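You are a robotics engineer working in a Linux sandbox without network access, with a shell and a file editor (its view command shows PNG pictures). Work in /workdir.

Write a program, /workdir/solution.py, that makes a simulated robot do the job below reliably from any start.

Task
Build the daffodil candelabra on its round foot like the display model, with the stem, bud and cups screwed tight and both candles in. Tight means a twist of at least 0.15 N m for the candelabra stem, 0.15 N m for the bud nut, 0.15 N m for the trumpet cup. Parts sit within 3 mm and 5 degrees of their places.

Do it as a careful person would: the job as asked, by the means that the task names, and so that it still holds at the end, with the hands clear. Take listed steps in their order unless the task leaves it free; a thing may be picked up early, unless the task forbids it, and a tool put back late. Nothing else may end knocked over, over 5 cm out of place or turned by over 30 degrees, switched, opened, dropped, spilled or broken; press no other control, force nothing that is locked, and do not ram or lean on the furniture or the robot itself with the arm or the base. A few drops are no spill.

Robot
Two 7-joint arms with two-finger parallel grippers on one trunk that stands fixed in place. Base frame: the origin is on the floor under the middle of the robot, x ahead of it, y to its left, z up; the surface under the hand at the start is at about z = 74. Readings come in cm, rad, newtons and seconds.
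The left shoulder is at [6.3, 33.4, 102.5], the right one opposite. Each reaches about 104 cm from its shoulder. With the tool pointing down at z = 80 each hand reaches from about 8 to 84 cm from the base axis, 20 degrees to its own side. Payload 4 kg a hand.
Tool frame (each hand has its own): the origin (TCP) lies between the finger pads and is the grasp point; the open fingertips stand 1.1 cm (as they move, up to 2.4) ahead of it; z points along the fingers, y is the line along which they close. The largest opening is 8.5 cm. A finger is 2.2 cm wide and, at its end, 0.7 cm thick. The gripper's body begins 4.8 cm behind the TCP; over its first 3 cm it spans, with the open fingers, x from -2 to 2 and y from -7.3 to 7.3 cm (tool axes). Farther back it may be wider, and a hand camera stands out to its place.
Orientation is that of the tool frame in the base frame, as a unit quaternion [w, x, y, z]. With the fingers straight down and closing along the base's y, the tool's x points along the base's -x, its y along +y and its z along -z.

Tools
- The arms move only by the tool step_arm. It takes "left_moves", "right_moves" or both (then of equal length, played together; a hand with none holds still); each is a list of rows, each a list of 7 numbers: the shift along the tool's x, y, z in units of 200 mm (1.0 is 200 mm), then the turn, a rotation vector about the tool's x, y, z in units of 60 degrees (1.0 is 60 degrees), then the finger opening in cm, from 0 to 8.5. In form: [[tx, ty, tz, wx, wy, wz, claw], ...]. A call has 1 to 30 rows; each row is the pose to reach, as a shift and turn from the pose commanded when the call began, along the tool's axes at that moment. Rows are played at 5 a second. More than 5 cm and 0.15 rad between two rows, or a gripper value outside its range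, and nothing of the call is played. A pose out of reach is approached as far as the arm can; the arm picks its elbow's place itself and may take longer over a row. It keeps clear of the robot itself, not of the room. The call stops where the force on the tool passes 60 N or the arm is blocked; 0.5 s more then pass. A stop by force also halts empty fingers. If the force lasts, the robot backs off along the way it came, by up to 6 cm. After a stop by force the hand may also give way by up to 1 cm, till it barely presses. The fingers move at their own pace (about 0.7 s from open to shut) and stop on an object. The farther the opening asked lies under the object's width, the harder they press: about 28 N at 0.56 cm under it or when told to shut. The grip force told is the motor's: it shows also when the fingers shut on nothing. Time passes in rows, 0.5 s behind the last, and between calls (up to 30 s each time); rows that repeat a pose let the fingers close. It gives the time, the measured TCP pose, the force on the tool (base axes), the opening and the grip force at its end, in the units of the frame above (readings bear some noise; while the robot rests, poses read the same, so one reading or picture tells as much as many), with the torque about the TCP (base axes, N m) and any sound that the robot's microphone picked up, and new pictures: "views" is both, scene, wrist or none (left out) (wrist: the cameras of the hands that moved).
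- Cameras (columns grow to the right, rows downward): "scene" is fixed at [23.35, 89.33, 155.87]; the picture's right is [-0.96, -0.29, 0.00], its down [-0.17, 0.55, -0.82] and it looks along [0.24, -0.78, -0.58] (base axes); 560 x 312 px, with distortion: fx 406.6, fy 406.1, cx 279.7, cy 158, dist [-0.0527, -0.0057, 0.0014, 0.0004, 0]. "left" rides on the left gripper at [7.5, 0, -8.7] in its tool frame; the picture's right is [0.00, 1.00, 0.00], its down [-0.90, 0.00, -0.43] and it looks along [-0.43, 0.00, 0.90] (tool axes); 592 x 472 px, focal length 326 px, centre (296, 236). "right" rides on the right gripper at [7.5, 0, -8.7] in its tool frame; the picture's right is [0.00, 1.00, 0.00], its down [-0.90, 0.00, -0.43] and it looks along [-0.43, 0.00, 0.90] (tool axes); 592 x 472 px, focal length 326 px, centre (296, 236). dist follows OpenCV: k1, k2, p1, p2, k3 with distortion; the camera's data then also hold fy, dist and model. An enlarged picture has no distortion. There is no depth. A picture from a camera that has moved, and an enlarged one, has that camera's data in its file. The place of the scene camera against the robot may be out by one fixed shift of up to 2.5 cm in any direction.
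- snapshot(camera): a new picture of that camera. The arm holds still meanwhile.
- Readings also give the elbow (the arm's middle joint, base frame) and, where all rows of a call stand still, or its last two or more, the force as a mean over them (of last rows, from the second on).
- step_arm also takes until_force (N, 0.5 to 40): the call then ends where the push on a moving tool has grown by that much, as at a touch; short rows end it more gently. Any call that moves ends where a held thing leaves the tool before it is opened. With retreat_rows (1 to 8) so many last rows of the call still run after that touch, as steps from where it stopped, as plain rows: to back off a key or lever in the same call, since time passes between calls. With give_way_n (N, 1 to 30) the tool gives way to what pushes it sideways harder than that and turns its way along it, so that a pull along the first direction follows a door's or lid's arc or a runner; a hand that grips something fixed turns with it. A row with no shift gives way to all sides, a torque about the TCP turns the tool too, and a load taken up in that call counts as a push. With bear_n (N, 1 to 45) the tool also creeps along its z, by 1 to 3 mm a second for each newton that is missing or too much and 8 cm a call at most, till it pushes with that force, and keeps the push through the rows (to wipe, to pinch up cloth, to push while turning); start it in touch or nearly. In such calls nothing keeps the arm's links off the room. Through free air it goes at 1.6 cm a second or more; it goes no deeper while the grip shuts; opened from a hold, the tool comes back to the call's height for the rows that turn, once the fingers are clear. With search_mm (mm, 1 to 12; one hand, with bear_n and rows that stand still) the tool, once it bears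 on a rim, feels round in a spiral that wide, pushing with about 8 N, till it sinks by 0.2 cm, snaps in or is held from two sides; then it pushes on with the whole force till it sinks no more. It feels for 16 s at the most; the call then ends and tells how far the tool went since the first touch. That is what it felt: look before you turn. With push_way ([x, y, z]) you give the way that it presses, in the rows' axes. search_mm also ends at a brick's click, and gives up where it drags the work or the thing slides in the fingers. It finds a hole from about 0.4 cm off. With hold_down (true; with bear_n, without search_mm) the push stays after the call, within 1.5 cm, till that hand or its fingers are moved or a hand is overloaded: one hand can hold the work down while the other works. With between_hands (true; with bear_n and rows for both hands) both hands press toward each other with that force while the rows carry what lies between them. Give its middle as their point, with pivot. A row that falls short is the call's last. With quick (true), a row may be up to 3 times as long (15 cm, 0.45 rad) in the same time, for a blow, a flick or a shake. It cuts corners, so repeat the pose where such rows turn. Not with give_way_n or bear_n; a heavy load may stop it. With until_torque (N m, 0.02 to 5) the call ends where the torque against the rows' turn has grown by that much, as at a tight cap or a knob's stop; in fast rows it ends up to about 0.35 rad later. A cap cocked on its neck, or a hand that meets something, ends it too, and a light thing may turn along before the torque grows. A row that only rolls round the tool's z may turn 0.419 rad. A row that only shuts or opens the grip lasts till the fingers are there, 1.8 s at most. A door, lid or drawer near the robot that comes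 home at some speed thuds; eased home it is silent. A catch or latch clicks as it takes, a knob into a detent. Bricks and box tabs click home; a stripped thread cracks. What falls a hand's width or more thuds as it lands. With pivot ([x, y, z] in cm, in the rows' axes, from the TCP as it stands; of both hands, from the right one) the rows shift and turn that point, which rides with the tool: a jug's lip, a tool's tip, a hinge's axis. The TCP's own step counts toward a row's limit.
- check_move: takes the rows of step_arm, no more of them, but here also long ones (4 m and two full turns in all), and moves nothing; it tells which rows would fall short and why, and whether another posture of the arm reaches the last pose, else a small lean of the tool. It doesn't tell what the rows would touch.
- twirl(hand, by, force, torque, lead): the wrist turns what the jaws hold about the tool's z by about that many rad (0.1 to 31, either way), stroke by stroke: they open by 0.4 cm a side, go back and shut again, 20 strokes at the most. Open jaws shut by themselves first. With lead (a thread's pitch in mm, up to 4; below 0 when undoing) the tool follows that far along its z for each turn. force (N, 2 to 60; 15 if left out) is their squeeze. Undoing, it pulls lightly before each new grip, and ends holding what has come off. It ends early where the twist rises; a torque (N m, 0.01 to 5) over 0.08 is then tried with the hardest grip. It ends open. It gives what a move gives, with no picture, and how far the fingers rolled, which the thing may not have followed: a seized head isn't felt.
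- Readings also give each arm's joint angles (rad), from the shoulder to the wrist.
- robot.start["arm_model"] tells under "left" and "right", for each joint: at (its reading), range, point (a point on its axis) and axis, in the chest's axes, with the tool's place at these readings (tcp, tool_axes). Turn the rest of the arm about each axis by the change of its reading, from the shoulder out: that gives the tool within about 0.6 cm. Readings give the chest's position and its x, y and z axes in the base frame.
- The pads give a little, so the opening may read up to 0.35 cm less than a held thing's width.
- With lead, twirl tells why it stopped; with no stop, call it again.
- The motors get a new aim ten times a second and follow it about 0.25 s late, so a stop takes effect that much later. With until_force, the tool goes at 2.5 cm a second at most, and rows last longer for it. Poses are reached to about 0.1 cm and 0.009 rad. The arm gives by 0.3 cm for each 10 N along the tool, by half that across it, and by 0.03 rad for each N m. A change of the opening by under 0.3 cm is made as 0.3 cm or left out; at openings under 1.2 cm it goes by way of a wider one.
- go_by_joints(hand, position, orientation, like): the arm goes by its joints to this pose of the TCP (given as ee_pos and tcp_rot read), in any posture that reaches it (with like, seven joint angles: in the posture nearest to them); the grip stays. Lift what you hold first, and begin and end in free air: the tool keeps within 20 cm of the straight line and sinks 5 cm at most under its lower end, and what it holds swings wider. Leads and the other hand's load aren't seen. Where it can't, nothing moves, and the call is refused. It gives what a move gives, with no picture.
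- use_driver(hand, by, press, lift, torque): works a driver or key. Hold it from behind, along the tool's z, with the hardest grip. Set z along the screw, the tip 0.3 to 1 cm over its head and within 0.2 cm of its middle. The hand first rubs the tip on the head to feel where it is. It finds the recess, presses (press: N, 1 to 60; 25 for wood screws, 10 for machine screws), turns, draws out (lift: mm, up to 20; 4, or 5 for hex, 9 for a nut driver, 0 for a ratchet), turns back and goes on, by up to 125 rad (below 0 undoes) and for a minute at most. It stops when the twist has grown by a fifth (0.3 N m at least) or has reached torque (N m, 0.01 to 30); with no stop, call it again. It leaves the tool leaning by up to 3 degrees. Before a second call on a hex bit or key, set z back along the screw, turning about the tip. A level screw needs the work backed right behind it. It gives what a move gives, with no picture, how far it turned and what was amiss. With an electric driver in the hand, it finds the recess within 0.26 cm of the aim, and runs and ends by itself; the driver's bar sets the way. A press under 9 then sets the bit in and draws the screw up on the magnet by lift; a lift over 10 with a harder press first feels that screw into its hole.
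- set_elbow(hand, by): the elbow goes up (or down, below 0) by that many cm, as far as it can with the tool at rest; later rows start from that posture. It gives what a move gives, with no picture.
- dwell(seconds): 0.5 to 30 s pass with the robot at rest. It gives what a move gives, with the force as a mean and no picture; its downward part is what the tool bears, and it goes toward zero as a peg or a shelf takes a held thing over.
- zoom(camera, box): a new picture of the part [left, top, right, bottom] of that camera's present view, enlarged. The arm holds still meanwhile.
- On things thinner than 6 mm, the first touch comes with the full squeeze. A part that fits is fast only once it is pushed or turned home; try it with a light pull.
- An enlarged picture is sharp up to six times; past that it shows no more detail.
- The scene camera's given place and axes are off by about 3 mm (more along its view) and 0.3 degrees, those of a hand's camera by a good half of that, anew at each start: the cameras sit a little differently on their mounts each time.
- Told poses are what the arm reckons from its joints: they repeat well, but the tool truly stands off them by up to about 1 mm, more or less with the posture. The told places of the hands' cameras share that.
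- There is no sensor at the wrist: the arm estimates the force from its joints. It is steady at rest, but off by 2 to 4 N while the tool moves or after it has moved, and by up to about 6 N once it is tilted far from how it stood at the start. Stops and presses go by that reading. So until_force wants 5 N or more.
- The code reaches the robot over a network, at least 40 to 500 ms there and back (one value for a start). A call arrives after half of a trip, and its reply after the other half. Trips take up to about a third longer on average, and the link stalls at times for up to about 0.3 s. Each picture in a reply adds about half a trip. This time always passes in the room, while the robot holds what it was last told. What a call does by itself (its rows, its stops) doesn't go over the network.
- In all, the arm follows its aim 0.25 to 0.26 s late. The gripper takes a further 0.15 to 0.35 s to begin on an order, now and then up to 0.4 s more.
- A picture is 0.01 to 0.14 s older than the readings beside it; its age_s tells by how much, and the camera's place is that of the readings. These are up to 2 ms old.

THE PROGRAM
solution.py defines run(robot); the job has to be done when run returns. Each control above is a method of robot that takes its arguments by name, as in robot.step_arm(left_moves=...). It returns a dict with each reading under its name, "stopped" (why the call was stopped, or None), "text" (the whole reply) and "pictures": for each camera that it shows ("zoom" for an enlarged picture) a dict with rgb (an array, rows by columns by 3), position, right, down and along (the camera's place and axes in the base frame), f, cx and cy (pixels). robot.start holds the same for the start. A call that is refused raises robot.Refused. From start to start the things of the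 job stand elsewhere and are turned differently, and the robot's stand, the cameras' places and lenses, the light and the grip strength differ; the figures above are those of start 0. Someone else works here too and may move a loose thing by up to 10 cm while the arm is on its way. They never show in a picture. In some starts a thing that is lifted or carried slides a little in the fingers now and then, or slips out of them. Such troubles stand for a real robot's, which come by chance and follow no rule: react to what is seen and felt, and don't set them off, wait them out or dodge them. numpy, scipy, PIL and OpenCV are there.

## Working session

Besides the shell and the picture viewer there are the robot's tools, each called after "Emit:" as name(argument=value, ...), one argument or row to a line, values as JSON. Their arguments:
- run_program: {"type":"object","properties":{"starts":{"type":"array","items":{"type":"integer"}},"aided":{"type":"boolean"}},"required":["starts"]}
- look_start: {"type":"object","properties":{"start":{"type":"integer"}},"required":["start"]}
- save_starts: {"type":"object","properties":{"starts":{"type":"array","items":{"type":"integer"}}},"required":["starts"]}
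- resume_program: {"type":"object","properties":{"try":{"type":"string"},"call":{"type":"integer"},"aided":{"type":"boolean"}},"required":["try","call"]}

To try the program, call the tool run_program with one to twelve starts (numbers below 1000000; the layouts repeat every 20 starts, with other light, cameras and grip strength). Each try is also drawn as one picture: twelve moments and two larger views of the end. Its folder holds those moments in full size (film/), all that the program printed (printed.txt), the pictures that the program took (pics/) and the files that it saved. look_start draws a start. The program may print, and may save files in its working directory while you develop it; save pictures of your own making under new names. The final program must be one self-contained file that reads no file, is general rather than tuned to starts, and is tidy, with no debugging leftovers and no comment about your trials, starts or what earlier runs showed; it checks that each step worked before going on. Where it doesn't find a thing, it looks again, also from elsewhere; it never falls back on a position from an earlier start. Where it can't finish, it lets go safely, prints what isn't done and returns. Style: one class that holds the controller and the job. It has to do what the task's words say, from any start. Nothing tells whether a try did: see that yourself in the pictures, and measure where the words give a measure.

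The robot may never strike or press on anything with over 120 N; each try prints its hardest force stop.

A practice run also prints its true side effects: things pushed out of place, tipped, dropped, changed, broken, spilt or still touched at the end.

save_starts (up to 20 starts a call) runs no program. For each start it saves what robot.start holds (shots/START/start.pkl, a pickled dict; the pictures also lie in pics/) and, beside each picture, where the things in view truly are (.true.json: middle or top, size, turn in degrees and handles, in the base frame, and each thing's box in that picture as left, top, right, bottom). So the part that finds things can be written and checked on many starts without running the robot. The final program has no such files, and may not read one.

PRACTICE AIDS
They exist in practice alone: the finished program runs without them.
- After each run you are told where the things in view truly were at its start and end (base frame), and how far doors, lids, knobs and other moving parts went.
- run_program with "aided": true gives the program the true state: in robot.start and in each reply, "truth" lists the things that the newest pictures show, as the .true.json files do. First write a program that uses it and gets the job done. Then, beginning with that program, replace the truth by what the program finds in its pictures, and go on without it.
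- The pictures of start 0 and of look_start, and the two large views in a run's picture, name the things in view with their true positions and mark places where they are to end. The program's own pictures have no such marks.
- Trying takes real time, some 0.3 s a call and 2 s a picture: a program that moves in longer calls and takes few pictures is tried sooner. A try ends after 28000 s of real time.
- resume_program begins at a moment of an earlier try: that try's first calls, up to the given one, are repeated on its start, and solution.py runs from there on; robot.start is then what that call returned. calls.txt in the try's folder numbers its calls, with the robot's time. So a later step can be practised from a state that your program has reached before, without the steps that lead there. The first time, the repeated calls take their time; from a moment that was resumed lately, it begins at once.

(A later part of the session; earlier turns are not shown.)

Emit:
run_program(
  starts=[129,149,107,110,112,114,115,116,118,119,128,133],
  aided=true,
)

```text
start 129: the program ran to its end; ended at 1173 s after 735 calls; force stops 0; side effects: none; picture: runs/022_start129/film.png
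truly, at the start (base frame, cm): candelabra foot middle [33.3, -1.8, 76.3], turned 102.0 degrees; leaf collar middle [48.4, -2.5, 76.1], turned 36.0 degrees; candelabra arm middle [44.2, 26.1, 78.6], turned -70.0 degrees; petal ring middle [31.8, -17.7, 77.0], turned -86.0 degrees; lilac candle middle [51.5, -19.3, 79.8], turned -71.0 degrees; petal ring middle [32.4, -27.2, 77.0], turned -86.0 degrees; lilac candle middle [53.6, -25.6, 79.8], turned -71.0 degrees; candelabra stem middle [32.7, 29.9, 80.8], turned -70.0 degrees; bud nut middle [58.1, -10.4, 75.2], turned 166.0 degrees; trumpet cup middle [40.7, -17.1, 77.3], turned -86.0 degrees; trumpet cup middle [60.3, -20.0, 75.9], turned 91.0 degrees; finished display model middle [69.6, 10.7, 92.1], turned -67.0 degrees; display riser middle [69.6, 10.7, 76.5], turned -67.0 degrees; parts board middle [40.0, 24.6, 76.4], turned -70.0 degrees; candle block middle [52.5, -22.5, 75.3], turned -71.0 degrees; parts board middle [36.7, -24.4, 75.5], turned -86.0 degrees
truly, at the end (base frame, cm): candelabra foot middle [33.2, -2.2, 76.3], turned 100.0 degrees; leaf collar middle [33.3, -2.2, 78.5], turned -17.0 degrees; candelabra arm middle [33.3, -2.1, 87.1], turned -15.0 degrees; petal ring middle [25.8, -7.2, 74.4], turned -175.0 degrees; lilac candle middle [51.5, -19.3, 79.8], turned -71.0 degrees; petal ring middle [41.0, -4.2, 88.7], turned -75.0 degrees; lilac candle middle [53.6, -25.6, 79.8], turned -71.0 degrees; candelabra stem middle [33.2, -2.2, 83.2], turned -128.0 degrees; bud nut middle [33.2, -2.2, 89.8], turned -164.0 degrees; trumpet cup middle [41.0, -4.2, 90.7], turned -86.0 degrees; trumpet cup middle [60.3, -20.0, 75.9], turned 91.0 degrees; candle block middle [52.5, -22.5, 75.3],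 turned -71.0 degrees; parts board middle [39.9, 24.6, 76.4], turned -70.0 degrees; parts board middle [36.8, -24.3, 75.5], turned -86.0 degrees
petals 2: it slipped out of the fingers
petals 2: there is no way to grip it
petals 2: there is no way to grip it
petals 2: there is no way to grip it
petals 2: there is no way to grip it
petals 2: there is no way to grip it
petals 2: there is no way to grip it
petals 2: there is no way to grip it
petals 2: there is no way to grip it
petals 2: there is no way to grip it
petals 2: there is no way to grip it
petals 2: there is no way to grip it
petals 2: there is no way to grip it
petals 2: there is no way to grip it
Stopped: petals 2: there is no way to grip it
Not done: petals 2, cup 2, candle 1, candle 2

start 149: the program ran to its end; ended at 1334 s after 900 calls; force stops 0; side effects: none; picture: runs/022_start149/film.png
truly, at the start (base frame, cm): candelabra foot middle [33.3, -1.8, 76.3], turned 102.0 degrees; leaf collar middle [48.4, -2.5, 76.1], turned 36.0 degrees; candelabra arm middle [44.2, 26.1, 78.6], turned -70.0 degrees; petal ring middle [31.8, -17.7, 77.0], turned -86.0 degrees; lilac candle middle [51.5, -19.3, 79.8], turned -71.0 degrees; petal ring middle [32.4, -27.2, 77.0], turned -86.0 degrees; lilac candle middle [53.6, -25.6, 79.8], turned -71.0 degrees; candelabra stem middle [32.7, 29.9, 80.8], turned -70.0 degrees; bud nut middle [58.1, -10.4, 75.2], turned 166.0 degrees; trumpet cup middle [40.7, -17.1, 77.3], turned -86.0 degrees; trumpet cup middle [60.3, -20.0, 75.9], turned 91.0 degrees; finished display model middle [69.6, 10.7, 92.1], turned -67.0 degrees; display riser middle [69.6, 10.7, 76.5], turned -67.0 degrees; parts board middle [36.7, -24.4, 75.5], turned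 -86.0 degrees; parts board middle [40.0, 24.6, 76.4], turned -70.0 degrees; candle block middle [52.5, -22.5, 75.3], turned -71.0 degrees
truly, at the end (base frame, cm): candelabra foot middle [33.0, -2.3, 76.3], turned 101.0 degrees; leaf collar middle [33.0, -2.2, 78.5], turned -17.0 degrees; candelabra arm middle [33.1, -2.2, 87.1], turned -17.0 degrees; petal ring middle [25.5, 0.1, 88.7], turned -77.0 degrees; lilac candle middle [40.8, -4.5, 95.1], turned -46.0 degrees; petal ring middle [40.8, -4.5, 88.7], turned -16.0 degrees; lilac candle middle [25.4, 0.1, 95.1], turned -26.0 degrees; candelabra stem middle [33.0, -2.3, 83.2], turned -127.0 degrees; bud nut middle [33.0, -2.3, 89.8], turned 142.0 degrees; trumpet cup middle [40.7, -4.5, 90.7], turned -87.0 degrees; trumpet cup middle [25.4, 0.1, 90.7], turned 115.0 degrees; candle block middle [52.6, -22.5, 75.3], turned -71.0 degrees; parts board middle [40.0, 24.6, 76.4], turned -70.0 degrees
The candelabra is built.

start 107: the program ran to its end; ended at 1336 s after 854 calls; force stops 0; side effects: none; picture: runs/022_start107/film.png
truly, at the start (base frame, cm): candelabra foot middle [45.0, -1.6, 76.3], turned -29.0 degrees; leaf collar middle [26.8, -11.6, 76.1], turned 19.0 degrees; candelabra arm middle [39.4, 20.5, 78.6], turned -105.0 degrees; petal ring middle [34.5, -22.0, 77.0], turned -90.0 degrees; lilac candle middle [60.4, -13.4, 79.8], turned -84.0 degrees; petal ring middle [34.5, -31.5, 77.0], turned -90.0 degrees; lilac candle middle [61.1, -19.9, 79.8], turned -84.0 degrees; candelabra stem middle [32.2, 30.1, 80.8], turned -105.0 degrees; bud nut middle [47.2, -31.2, 76.7], turned 151.0 degrees; trumpet cup middle [57.3, 3.1, 75.9], turned 11.0 degrees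; trumpet cup middle [27.5, -20.2, 75.9], turned -4.0 degrees; parts board middle [39.0, -29.0, 75.5], turned -90.0 degrees; finished display model middle [72.7, -4.4, 92.1], turned -90.0 degrees; candle block middle [60.7, -16.6, 75.3], turned -84.0 degrees; display riser middle [72.7, -4.4, 76.5], turned -90.0 degrees; parts board middle [35.1, 21.6, 76.4], turned -105.0 degrees
truly, at the end (base frame, cm): candelabra foot middle [45.1, -1.2, 76.3], turned -30.0 degrees; leaf collar middle [45.1, -1.2, 78.5], turned -16.0 degrees; candelabra arm middle [45.1, -1.2, 87.1], turned -13.0 degrees; petal ring middle [52.9, -3.1, 88.7], turned -14.0 degrees; lilac candle middle [37.4, 0.7, 95.1], turned -86.0 degrees; petal ring middle [37.3, 0.7, 88.7], turned -134.0 degrees; lilac candle middle [52.9, -3.0, 95.1], turned -47.0 degrees; candelabra stem middle [45.1, -1.2, 83.2], turned -161.0 degrees; bud nut middle [45.1, -1.2, 89.8], turned 146.0 degrees; trumpet cup middle [52.9, -3.1, 90.7], turned 5.0 degrees; trumpet cup middle [37.3, 0.6, 90.7], turned -52.0 degrees; parts board middle [39.0, -29.0, 75.5], turned -90.0 degrees
The candelabra is built.

start 110: the program ran to its end; ended at 1496 s after 892 calls; force stops 0; side effects: none; picture: runs/022_start110/film.png
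truly, at the start (base frame, cm): candelabra foot middle [49.9, 0.8, 76.3], turned -80.0 degrees; leaf collar middle [70.0, 30.6, 76.1], turned 31.0 degrees; candelabra arm middle [61.2, 26.8, 78.6], turned -93.0 degrees; petal ring middle [42.6, -16.1, 77.0], turned -90.0 degrees; lilac candle middle [63.4, -18.2, 79.8], turned -70.0 degrees; petal ring middle [42.6, -25.6, 77.0], turned -90.0 degrees; lilac candle middle [65.6, -24.4, 79.8], turned -70.0 degrees; candelabra stem middle [52.2, 34.8, 80.8], turned -93.0 degrees; bud nut middle [65.4, -10.6, 75.2], turned -108.0 degrees; trumpet cup middle [53.0, -6.9, 75.4], turned -18.0 degrees; trumpet cup middle [69.0, -2.4, 75.9], turned 176.0 degrees; parts board middle [47.1, -23.1, 75.5], turned -90.0 degrees; candle block middle [64.5, -21.3, 75.3], turned -70.0 degrees; parts board middle [56.7, 27.0, 76.4], turned -93.0 degrees; finished display model middle [82.8, 1.7, 92.1], turned -82.0 degrees
truly, at the end (base frame, cm): candelabra foot middle [50.0, 0.3, 76.3], turned -80.0 degrees; leaf collar middle [50.0, 0.3, 78.5], turned 14.0 degrees; candelabra arm middle [50.0, 0.3, 87.1], turned 14.0 degrees; petal ring middle [57.8, 2.3, 88.7], turned -106.0 degrees; lilac candle middle [42.3, -1.7, 95.1], turned -36.0 degrees; petal ring middle [42.3, -1.7, 88.7], turned -105.0 degrees; lilac candle middle [57.8, 2.2, 95.1], turned -51.0 degrees; candelabra stem middle [50.0, 0.3, 83.2], turned -145.0 degrees; bud nut middle [50.0, 0.3, 89.8], turned -86.0 degrees; trumpet cup middle [42.3, -1.7, 90.7], turned 113.0 degrees; trumpet cup middle [57.8, 2.2, 90.7], turned 177.0 degrees; parts board middle [56.7, 27.0, 76.4], turned -93.0 degrees; parts board middle [47.1, -23.1, 75.5], turned -90.0 degrees
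The candelabra is built.

start 112: the program ran to its end; ended at 1610 s after 843 calls; force stops 0; side effects: none; picture: runs/022_start112/film.png
truly, at the start (base frame, cm): candelabra foot middle [51.7, 4.8, 76.3], turned 7.0 degrees; leaf collar middle [66.2, 1.7, 76.1], turned -131.0 degrees; candelabra arm middle [51.7, 28.9, 78.6], turned -77.0 degrees; petal ring middle [43.1, -15.6, 77.0], turned -108.0 degrees; lilac candle middle [61.6, -15.1, 79.8], turned -87.0 degrees; petal ring middle [40.2, -24.6, 77.0], turned -108.0 degrees; lilac candle middle [61.9, -21.7, 79.8], turned -87.0 degrees; candelabra stem middle [40.8, 34.2, 80.8], turned -77.0 degrees; bud nut middle [61.8, -7.3, 75.2], turned 63.0 degrees; trumpet cup middle [38.7, 7.2, 75.9], turned -139.0 degrees; trumpet cup middle [37.4, -5.4, 75.9], turned -32.0 degrees; parts board middle [45.2, -23.6, 75.5], turned -108.0 degrees; candle block middle [61.8, -18.4, 75.3], turned -87.0 degrees; parts board middle [47.4, 28.0, 76.4], turned -77.0 degrees; finished display model middle [83.4, -6.3, 92.1], turned -81.0 degrees
truly, at the end (base frame, cm): candelabra foot middle [52.1, 5.4, 76.3], turned 8.0 degrees; leaf collar middle [52.1, 5.3, 78.5], turned 180.0 degrees; candelabra arm middle [52.0, 5.4, 87.1], turned -3.0 degrees; petal ring middle [60.1, 5.0, 88.7], turned -63.0 degrees; lilac candle middle [44.1, 5.8, 95.1], turned -65.0 degrees; petal ring middle [44.1, 5.8, 88.7], turned -123.0 degrees; lilac candle middle [60.0, 5.0, 95.1], turned -72.0 degrees; candelabra stem middle [52.1, 5.4, 83.2], turned -135.0 degrees; bud nut middle [52.1, 5.4, 89.8], turned -145.0 degrees; trumpet cup middle [60.0, 5.1, 90.7], turned -134.0 degrees; trumpet cup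 middle [44.0, 5.8, 90.7], turned -36.0 degrees; parts board middle [47.4, 28.0, 76.4], turned -77.0 degrees; parts board middle [45.2, -23.6, 75.5], turned -108.0 degrees
The candelabra is built.

start 114: the program ran to its end; ended at 1464 s after 852 calls; force stops 0; side effects: none; picture: runs/022_start114/film.png
truly, at the start (base frame, cm): candelabra foot middle [55.8, 3.8, 76.3], turned -178.0 degrees; leaf collar middle [39.4, -5.5, 76.1], turned -65.0 degrees; candelabra arm middle [50.6, 24.2, 78.6], turned -85.0 degrees; petal ring middle [39.6, -19.5, 77.0], turned -79.0 degrees; lilac candle middle [63.0, -18.8, 79.8], turned -85.0 degrees; petal ring middle [41.3, -28.8, 77.0], turned -79.0 degrees; lilac candle middle [63.6, -25.4, 79.8], turned -85.0 degrees; candelabra stem middle [40.5, 30.9, 80.8], turned -85.0 degrees; bud nut middle [60.1, -10.2, 75.2], turned -87.0 degrees; trumpet cup middle [49.9, -32.9, 77.3], turned -28.0 degrees; trumpet cup middle [36.6, 6.2, 75.9], turned -129.0 degrees; parts board middle [46.1, 23.8, 76.4], turned -85.0 degrees; parts board middle [45.3, -25.6, 75.5], turned -79.0 degrees; candle block middle [63.3, -22.1, 75.3], turned -85.0 degrees; finished display model middle [77.4, -0.3, 92.1], turned -94.0 degrees
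truly, at the end (base frame, cm): candelabra foot middle [56.2, 4.4, 76.3], turned -178.0 degrees; leaf collar middle [56.3, 4.4, 78.5], turned 0.0 degrees; candelabra arm middle [56.2, 4.4, 87.1], turned -2.0 degrees; petal ring middle [64.2, 4.1, 88.7], turned -62.0 degrees; lilac candle middle [48.2, 4.7, 95.1], turned -68.0 degrees; petal ring middle [48.2, 4.7, 88.7], turned -63.0 degrees; lilac candle middle [64.2, 4.1, 95.1], turned -58.0 degrees; candelabra stem middle [56.2, 4.4, 83.2], turned -123.0 degrees; bud nut middle [56.2, 4.4, 89.8], turned 42.0 degrees; trumpet cup middle [64.2, 4.1, 90.7], turned 7.0 degrees; trumpet cup middle [48.2, 4.7, 90.7], turned -144.0 degrees; parts board middle [45.3, -25.6, 75.5], turned -79.0 degrees; parts board middle [46.1, 23.8, 76.4], turned -85.0 degrees
bud: it slipped out of the fingers
The candelabra is built.

start 115: the program ran to its end; ended at 1451 s after 841 calls; force stops 0; side effects: none; picture: runs/022_start115/film.png
truly, at the start (base frame, cm): candelabra foot middle [37.1, -3.3, 76.3], turned 90.0 degrees; leaf collar middle [24.6, 26.3, 76.1], turned -125.0 degrees; candelabra arm middle [52.2, 22.6, 78.6], turned -80.0 degrees; petal ring middle [27.7, -16.1, 77.0], turned -90.0 degrees; lilac candle middle [54.0, -13.7, 79.8], turned -80.0 degrees; petal ring middle [27.8, -25.6, 77.0], turned -90.0 degrees; lilac candle middle [55.1, -20.2, 79.8], turned -80.0 degrees; candelabra stem middle [41.6, 28.4, 80.8], turned -80.0 degrees; bud nut middle [52.5, -4.4, 75.2], turned -106.0 degrees; trumpet cup middle [62.3, -21.2, 75.9], turned -40.0 degrees; trumpet cup middle [47.5, 1.7, 75.9], turned 141.0 degrees; parts board middle [47.8, 21.8, 76.4], turned -80.0 degrees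; finished display model middle [71.6, 6.1, 92.1], turned -94.0 degrees; candle block middle [54.5, -16.9, 75.3], turned -80.0 degrees; parts board middle [32.2, -23.1, 75.5], turned -90.0 degrees; display riser middle [71.6, 6.1, 76.5], turned -94.0 degrees
truly, at the end (base frame, cm): candelabra foot middle [37.1, -3.2, 76.3], turned 90.0 degrees; leaf collar middle [37.1, -3.2, 78.5], turned 179.0 degrees; candelabra arm middle [37.1, -3.2, 87.1], turned -1.0 degrees; petal ring middle [29.2, -3.0, 88.7], turned -61.0 degrees; lilac candle middle [45.2, -3.4, 95.1], turned -54.0 degrees; petal ring middle [45.2, -3.4, 88.7], turned -2.0 degrees; lilac candle middle [29.1, -3.0, 95.1], turned -52.0 degrees; candelabra stem middle [37.1, -3.2, 83.2], turned -138.0 degrees; bud nut middle [37.1, -3.2, 89.8], turned 39.0 degrees; trumpet cup middle [29.1, -3.0, 90.7], turned -30.0 degrees; trumpet cup middle [45.1, -3.4, 90.7], turned 7.0 degrees; parts board middle [47.7, 21.9, 76.4], turned -80.0 degrees
bud: the left arm was stopped
The candelabra is built.

start 116: the program ran to its end; ended at 1390 s after 905 calls; force stops 0; side effects: none; picture: runs/022_start116/film.png
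truly, at the start (base frame, cm): candelabra foot middle [59.0, -4.0, 76.3], turned 60.0 degrees; leaf collar middle [37.5, 22.2, 76.1], turned -150.0 degrees; candelabra arm middle [53.6, 25.8, 78.6], turned -78.0 degrees; petal ring middle [39.5, -22.0, 77.0], turned -90.0 degrees; lilac candle middle [59.7, -19.0, 79.8], turned -105.0 degrees; petal ring middle [39.5, -31.5, 77.0], turned -90.0 degrees; lilac candle middle [58.1, -25.4, 79.8], turned -105.0 degrees; candelabra stem middle [42.8, 31.2, 80.8], turned -78.0 degrees; bud nut middle [52.3, -34.2, 76.7], turned -131.0 degrees; trumpet cup middle [33.0, -31.3, 75.9], turned 173.0 degrees; trumpet cup middle [36.7, -3.8, 75.9], turned -162.0 degrees; parts board middle [49.2, 24.9, 76.4], turned -78.0 degrees; parts board middle [44.0, -29.0, 75.5], turned -90.0 degrees; candle block middle [58.9, -22.2, 75.3], turned -105.0 degrees; finished display model middle [75.9, -8.5, 92.1], turned -86.0 degrees
truly, at the end (base frame, cm): candelabra foot middle [59.1, -4.9, 76.3], turned 57.0 degrees; leaf collar middle [59.2, -4.9, 78.5], turned 130.0 degrees; candelabra arm middle [59.1, -4.9, 87.1], turned -49.0 degrees; petal ring middle [53.8, 1.1, 88.7], turned -169.0 degrees; lilac candle middle [64.3, -11.0, 95.1], turned -105.0 degrees; petal ring middle [64.4, -10.9, 88.7], turned 11.0 degrees; lilac candle middle [53.9, 1.2, 95.1], turned -85.0 degrees; candelabra stem middle [59.1, -4.9, 83.2], turned -132.0 degrees; bud nut middle [59.1, -4.9, 89.8], turned -90.0 degrees; trumpet cup middle [64.3, -11.0, 90.7], turned -70.0 degrees; trumpet cup middle [53.9, 1.1, 90.7], turned -161.0 degrees; parts board middle [44.0, -29.0, 75.5], turned -90.0 degrees; parts board middle [49.2, 24.9, 76.4],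 turned -78.0 degrees; candle block middle [58.9, -22.2, 75.3], turned -105.0 degrees
The candelabra is built.

start 118: the program ran to its end; ended at 1369 s after 874 calls; force stops 0; side effects: none; picture: runs/022_start118/film.png
truly, at the start (base frame, cm): candelabra foot middle [43.7, 15.2, 76.3], turned 169.0 degrees; leaf collar middle [35.4, 55.9, 76.1], turned 155.0 degrees; candelabra arm middle [49.4, 41.1, 78.6], turned -96.0 degrees; petal ring middle [45.1, -1.7, 77.0], turned -88.0 degrees; lilac candle middle [73.8, 7.7, 79.8], turned -100.0 degrees; petal ring middle [45.5, -11.2, 77.0], turned -88.0 degrees; lilac candle middle [72.6, 1.2, 79.8], turned -100.0 degrees; candelabra stem middle [40.7, 49.5, 80.8], turned -96.0 degrees; bud nut middle [65.3, -14.5, 75.2], turned -141.0 degrees; trumpet cup middle [50.8, -23.4, 75.9], turned 116.0 degrees; trumpet cup middle [37.5, -3.2, 75.9], turned 24.0 degrees; parts board middle [49.9, -8.5, 75.5], turned -88.0 degrees; parts board middle [45.0, 41.6, 76.4], turned -96.0 degrees; finished display model middle [81.2, 27.0, 92.1], turned -88.0 degrees; candle block middle [73.2, 4.5, 75.3], turned -100.0 degrees; display riser middle [81.2, 27.0, 76.5], turned -88.0 degrees
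truly, at the end (base frame, cm): candelabra foot middle [43.9, 16.0, 76.3], turned 169.0 degrees; leaf collar middle [43.9, 16.0, 78.5], turned -167.0 degrees; candelabra arm middle [43.9, 16.0, 87.1], turned -162.0 degrees; petal ring middle [51.6, 18.4, 88.7], turned -42.0 degrees; lilac candle middle [36.3, 13.5, 95.1], turned -105.0 degrees; petal ring middle [36.4, 13.5, 88.7], turned -102.0 degrees; lilac candle middle [51.6, 18.4, 95.1], turned -101.0 degrees; candelabra stem middle [43.9, 16.0, 83.2], turned -169.0 degrees; bud nut middle [43.9, 16.0, 89.8], turned 176.0 degrees; trumpet cup middle [36.3, 13.5, 90.7], turned 137.0 degrees; trumpet cup middle [51.5, 18.4, 90.7], turned 26.0 degrees; parts board middle [45.0, 41.6, 76.4], turned -96.0 degrees; finished display model middle [81.2, 27.0, 92.1], turned -88.0 degrees
The candelabra is built.

start 119: the program ran to its end; ended at 1298 s after 891 calls; force stops 0; side effects: none; picture: runs/022_start119/film.png
truly, at the start (base frame, cm): candelabra foot middle [47.6, 14.6, 76.3], turned 57.0 degrees; leaf collar middle [42.9, 38.8, 76.3], turned -33.0 degrees; candelabra arm middle [58.0, 40.5, 78.6], turned -89.0 degrees; petal ring middle [42.0, -5.3, 77.0], turned -70.0 degrees; lilac candle middle [65.9, -3.2, 79.8], turned -66.0 degrees; petal ring middle [45.3, -14.2, 77.0], turned -70.0 degrees; lilac candle middle [68.6, -9.2, 79.8], turned -66.0 degrees; candelabra stem middle [48.3, 47.8, 80.8], turned -89.0 degrees; bud nut middle [55.8, -7.6, 76.7], turned -133.0 degrees; trumpet cup middle [66.1, 17.7, 75.9], turned -46.0 degrees; trumpet cup middle [72.3, 7.0, 75.9], turned 115.0 degrees; parts board middle [48.6, -10.4, 75.5], turned -70.0 degrees; parts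 board middle [53.5, 40.5, 76.4], turned -89.0 degrees; candle block middle [67.2, -6.2, 75.3], turned -66.0 degrees; finished display model middle [87.3, 8.8, 92.1], turned -90.0 degrees
truly, at the end (base frame, cm): candelabra foot middle [48.1, 15.6, 76.3], turned 57.0 degrees; leaf collar middle [48.2, 15.6, 78.5], turned -2.0 degrees; candelabra arm middle [48.2, 15.5, 87.1], turned -179.0 degrees; petal ring middle [56.1, 15.7, 88.7], turned 1.0 degrees; lilac candle middle [40.2, 15.4, 95.1], turned -64.0 degrees; petal ring middle [40.2, 15.3, 88.7], turned 1.0 degrees; lilac candle middle [56.2, 15.7, 95.1], turned -53.0 degrees; candelabra stem middle [48.1, 15.6, 83.2], turned -142.0 degrees; bud nut middle [48.1, 15.6, 89.8], turned 149.0 degrees; trumpet cup middle [56.2, 15.7, 90.7], turned -68.0 degrees; trumpet cup middle [40.2, 15.3, 90.7], turned 83.0 degrees; parts board middle [53.5, 40.5, 76.4], turned -89.0 degrees
The candelabra is built.

start 128: the program ran to its end; ended at 1449 s after 958 calls; force stops 0; side effects: none; picture: runs/022_start128/film.png
truly, at the start (base frame, cm): candelabra foot middle [59.0, 14.6, 76.3], turned -171.0 degrees; leaf collar middle [27.7, -3.2, 76.1], turned -150.0 degrees; candelabra arm middle [43.1, 16.9, 78.6], turned -93.0 degrees; petal ring middle [26.4, -20.8, 77.0], turned -78.0 degrees; lilac candle middle [49.2, -22.7, 79.8], turned -80.0 degrees; petal ring middle [28.4, -30.1, 77.0], turned -78.0 degrees; lilac candle middle [50.3, -29.2, 79.8], turned -80.0 degrees; candelabra stem middle [34.1, 24.9, 80.8], turned -93.0 degrees; bud nut middle [50.0, -37.1, 75.2], turned 86.0 degrees; trumpet cup middle [50.3, -5.8, 75.9], turned -11.0 degrees; trumpet cup middle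 [53.2, -11.7, 75.9], turned -67.0 degrees; candle block middle [49.7, -25.9, 75.3], turned -80.0 degrees; parts board middle [38.7, 17.2, 76.4], turned -93.0 degrees; parts board middle [32.3, -26.7, 75.5], turned -78.0 degrees; finished display model middle [69.7, -15.7, 92.1], turned -90.0 degrees; display riser middle [69.7, -15.7, 76.5], turned -90.0 degrees
truly, at the end (base frame, cm): candelabra foot middle [59.4, 15.4, 76.3], turned -172.0 degrees; leaf collar middle [59.4, 15.5, 78.5], turned -168.0 degrees; candelabra arm middle [59.4, 15.5, 87.1], turned 13.0 degrees; petal ring middle [51.6, 13.8, 88.7], turned 13.0 degrees; lilac candle middle [51.5, 13.7, 95.1], turned -53.0 degrees; petal ring middle [67.1, 17.4, 88.7], turned 73.0 degrees; lilac candle middle [67.1, 17.4, 95.1], turned -47.0 degrees; candelabra stem middle [59.4, 15.4, 83.2], turned -169.0 degrees; bud nut middle [59.4, 15.4, 89.8], turned 29.0 degrees; trumpet cup middle [51.6, 13.7, 90.7], turned -3.0 degrees; trumpet cup middle [67.2, 17.3, 90.7], turned -74.0 degrees; candle block middle [49.7, -25.9, 75.3], turned -80.0 degrees; finished display model middle [69.7, -15.7, 92.1], turned -90.0 degrees
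arm: it slipped out of the fingers
The candelabra is built.

start 133: the program ran to its end; ended at 1412 s after 903 calls; force stops 0; side effects: none; picture: runs/022_start133/film.png
truly, at the start (base frame, cm): candelabra foot middle [33.8, -0.5, 76.3], turned -85.0 degrees; leaf collar middle [54.7, 15.2, 76.1], turned 162.0 degrees; candelabra arm middle [35.1, 21.5, 78.6], turned -82.0 degrees; petal ring middle [35.1, -19.4, 77.0], turned -114.0 degrees; lilac candle middle [57.1, -20.8, 79.8], turned -97.0 degrees; petal ring middle [31.3, -28.1, 77.0], turned -114.0 degrees; lilac candle middle [56.4, -27.4, 79.8], turned -97.0 degrees; candelabra stem middle [24.7, 27.7, 80.8], turned -82.0 degrees; bud nut middle [26.3, -35.4, 76.7], turned 1.0 degrees; trumpet cup middle [50.1, -2.3, 75.9], turned -67.0 degrees; trumpet cup middle [54.7, -9.8, 75.9], turned -139.0 degrees; parts board middle [36.4, -27.6, 75.5], turned -114.0 degrees; candle block middle [56.8, -24.1, 75.3], turned -97.0 degrees; finished display model middle [71.8, -3.2, 92.1], turned -105.0 degrees; parts board middle [30.7, 20.9, 76.4], turned -82.0 degrees; display riser middle [71.8, -3.2, 76.5], turned -105.0 degrees
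truly, at the end (base frame, cm): candelabra foot middle [33.7, -0.6, 76.3], turned -85.0 degrees; leaf collar middle [33.7, -0.6, 78.5], turned 119.0 degrees; candelabra arm middle [33.7, -0.6, 87.1], turned -57.0 degrees; petal ring middle [38.0, -7.2, 88.7], turned -116.0 degrees; lilac candle middle [38.1, -7.2, 95.1], turned -72.0 degrees; petal ring middle [29.3, 6.1, 88.7], turned -117.0 degrees; lilac candle middle [29.3, 6.1, 95.1], turned -43.0 degrees; candelabra stem middle [33.7, -0.6, 83.2], turned -173.0 degrees; bud nut middle [33.7, -0.6, 89.8], turned -52.0 degrees; trumpet cup middle [38.1, -7.2, 90.7], turned -75.0 degrees; trumpet cup middle [29.3, 6.1, 90.7], turned -136.0 degrees; candle block middle [56.8, -24.1, 75.3], turned -97.0 degrees; parts board middle [36.4, -27.6, 75.5], turned -114.0 degrees
The candelabra is built.
```

```bash
cd /workdir && python dev/tight.py runs/022_* ; grep -c RAISED runs/022_*/log.txt; grep RAISED runs/022_*/log.txt | cut -c1-200
```

```text
 tart107 stem: past  10/ 13 foot 0.2, -1 arm   0 | bud: past  14/ 14 foot 0.1,  0 arm  -1 | cup 1: past  20/ 19 foot 0.2,  1 arm  -1 | cup 2: past  21/ 21 foot 0.2, -1 arm  -1
 tart110 stem: past  12/ 14 foot 0.3,  1 arm   0 | bud: past  18/ 17 foot 0.2,  0 arm  -2 | cup 1: past  16/ 16 foot 0.1,  0 arm  -1 | cup 2: past  23/ 23 foot 0.2, -1 arm  -2
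 tart112 stem: past  14/ 18 foot 0.2,  1 arm   0 | bud: past  21/ 20 foot 0.2,  0 arm  -4 | cup 1: past  22/ 21 foot 0.2,  0 arm   0 | cup 2: past  23/ 23 foot 0.1,  0 arm  -1
 tart114 stem: past  12/ 16 foot 0.1,  0 arm   0 | bud: past  21/ 21 foot 0.2,  0 arm  -3 | cup 1: past  23/ 23 foot 0.1,  0 arm  -1 | cup 2: past  22/ 22 foot 0.2,  0 arm  -1
 tart115 stem: past  14/ 16 foot 0.2,  0 arm   0 | bud: past  22/ 22 foot 0.2, -1 arm  -2 | cup 1: past  22/ 22 foot 0.2,  0 arm   0 | cup 2: past  19/ 19 foot 0.1,  0 arm  -1
 tart116 stem: past  10/ 13 foot 0.2, -1 arm   0 | bud: past  16/ 15 foot 0.3, -1 arm  -4 | cup 1: past  22/ 22 foot 0.1, -1 arm   1 | cup 2: past  22/ 22 foot 0.3,  0 arm  -2
 tart118 stem: past  12/ 14 foot 0.2,  0 arm   0 | bud: past  17/ 17 foot 0.3,  0 arm  -3 | cup 1: past  20/ 21 foot 0.1,  0 arm  -2 | cup 2: past  22/ 22 foot 0.1,  0 arm   0
 tart119 stem: past   9/ 12 foot 0.3,  0 arm   0 | bud: past  13/ 13 foot 0.3,  0 arm  -4 | cup 1: past  22/ 21 foot 0.3,  0 arm   1 | cup 2: past  18/ 18 foot 0.3,  0 arm  -1
 tart128 stem: past   8/ 13 foot 0.1,  0 arm   0 | bud: past  14/ 13 foot 0.2,  0 arm  -3 | cup 1: past  16/ 15 foot 0.3, -1 arm   0 | cup 2: past  20/ 20 foot 0.3,  0 arm  -1
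 tart129 stem: past  14/ 15 foot 0.2, -1 arm   0 | bud: past  20/ 19 foot 0.2, -1 arm  -2 | cup 1: past  22/ 22 foot 0.1,  0 arm   0
 tart133 stem: past  11/ 13 foot 0.1,  0 arm   0 | bud: past  16/ 15 foot 0.0, -1 arm  -3 | cup 1: past  18/ 17 foot 0.1,  1 arm   2 | cup 2: past  18/ 18 foot 0.0,  0 arm  -2
 tart149 stem: past  14/ 16 foot 0.2, -1 arm   0 | bud: past  19/ 18 foot 0.2,  0 arm  -1 | cup 1: past  19/ 19 foot 0.1,  0 arm   0 | cup 2: past  17/ 17 foot 0.2,  0 arm  -2
runs/022_start107/log.txt:0
runs/022_start110/log.txt:0
runs/022_start112/log.txt:0
runs/022_start114/log.txt:3
runs/022_start115/log.txt:2
runs/022_start116/log.txt:0
runs/022_start118/log.txt:0
runs/022_start119/log.txt:0
runs/022_start128/log.txt:1
runs/022_start129/log.txt:4
runs/022_start133/log.txt:0
runs/022_start149/log.txt:0
runs/022_start114/log.txt: 493.6 #296    travel RAISED RuntimeError('it slipped out of the fingers')
runs/022_start114/log.txt: 493.6 #296   find RAISED RuntimeError('it slipped out of the fingers')
runs/022_start114/log.txt: 493.6 #296  insert RAISED RuntimeError('it slipped out of the fingers')
runs/022_start115/log.txt: 110.3 #46   release RAISED RuntimeError('the left arm was stopped')
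runs/022_start115/log.txt: 110.3 #46  set_down RAISED RuntimeError('the left arm was stopped')
runs/022_start128/log.txt: 488.0 #318  pick RAISED RuntimeError('it slipped out of the fingers')
runs/022_start129/log.txt: 981.6 #618    travel RAISED RuntimeError('it slipped out of the fingers')
runs/022_start129/log.txt: 981.6 #618   find RAISED RuntimeError('it slipped out of the fingers')
runs/022_start129/log.txt: 981.6 #618  insert RAISED RuntimeError('it slipped out of the fingers')
runs/022_start129/log.txt:1169.6 #733 persist RAISED LookupError('petals 2: there is no way to grip it')
```

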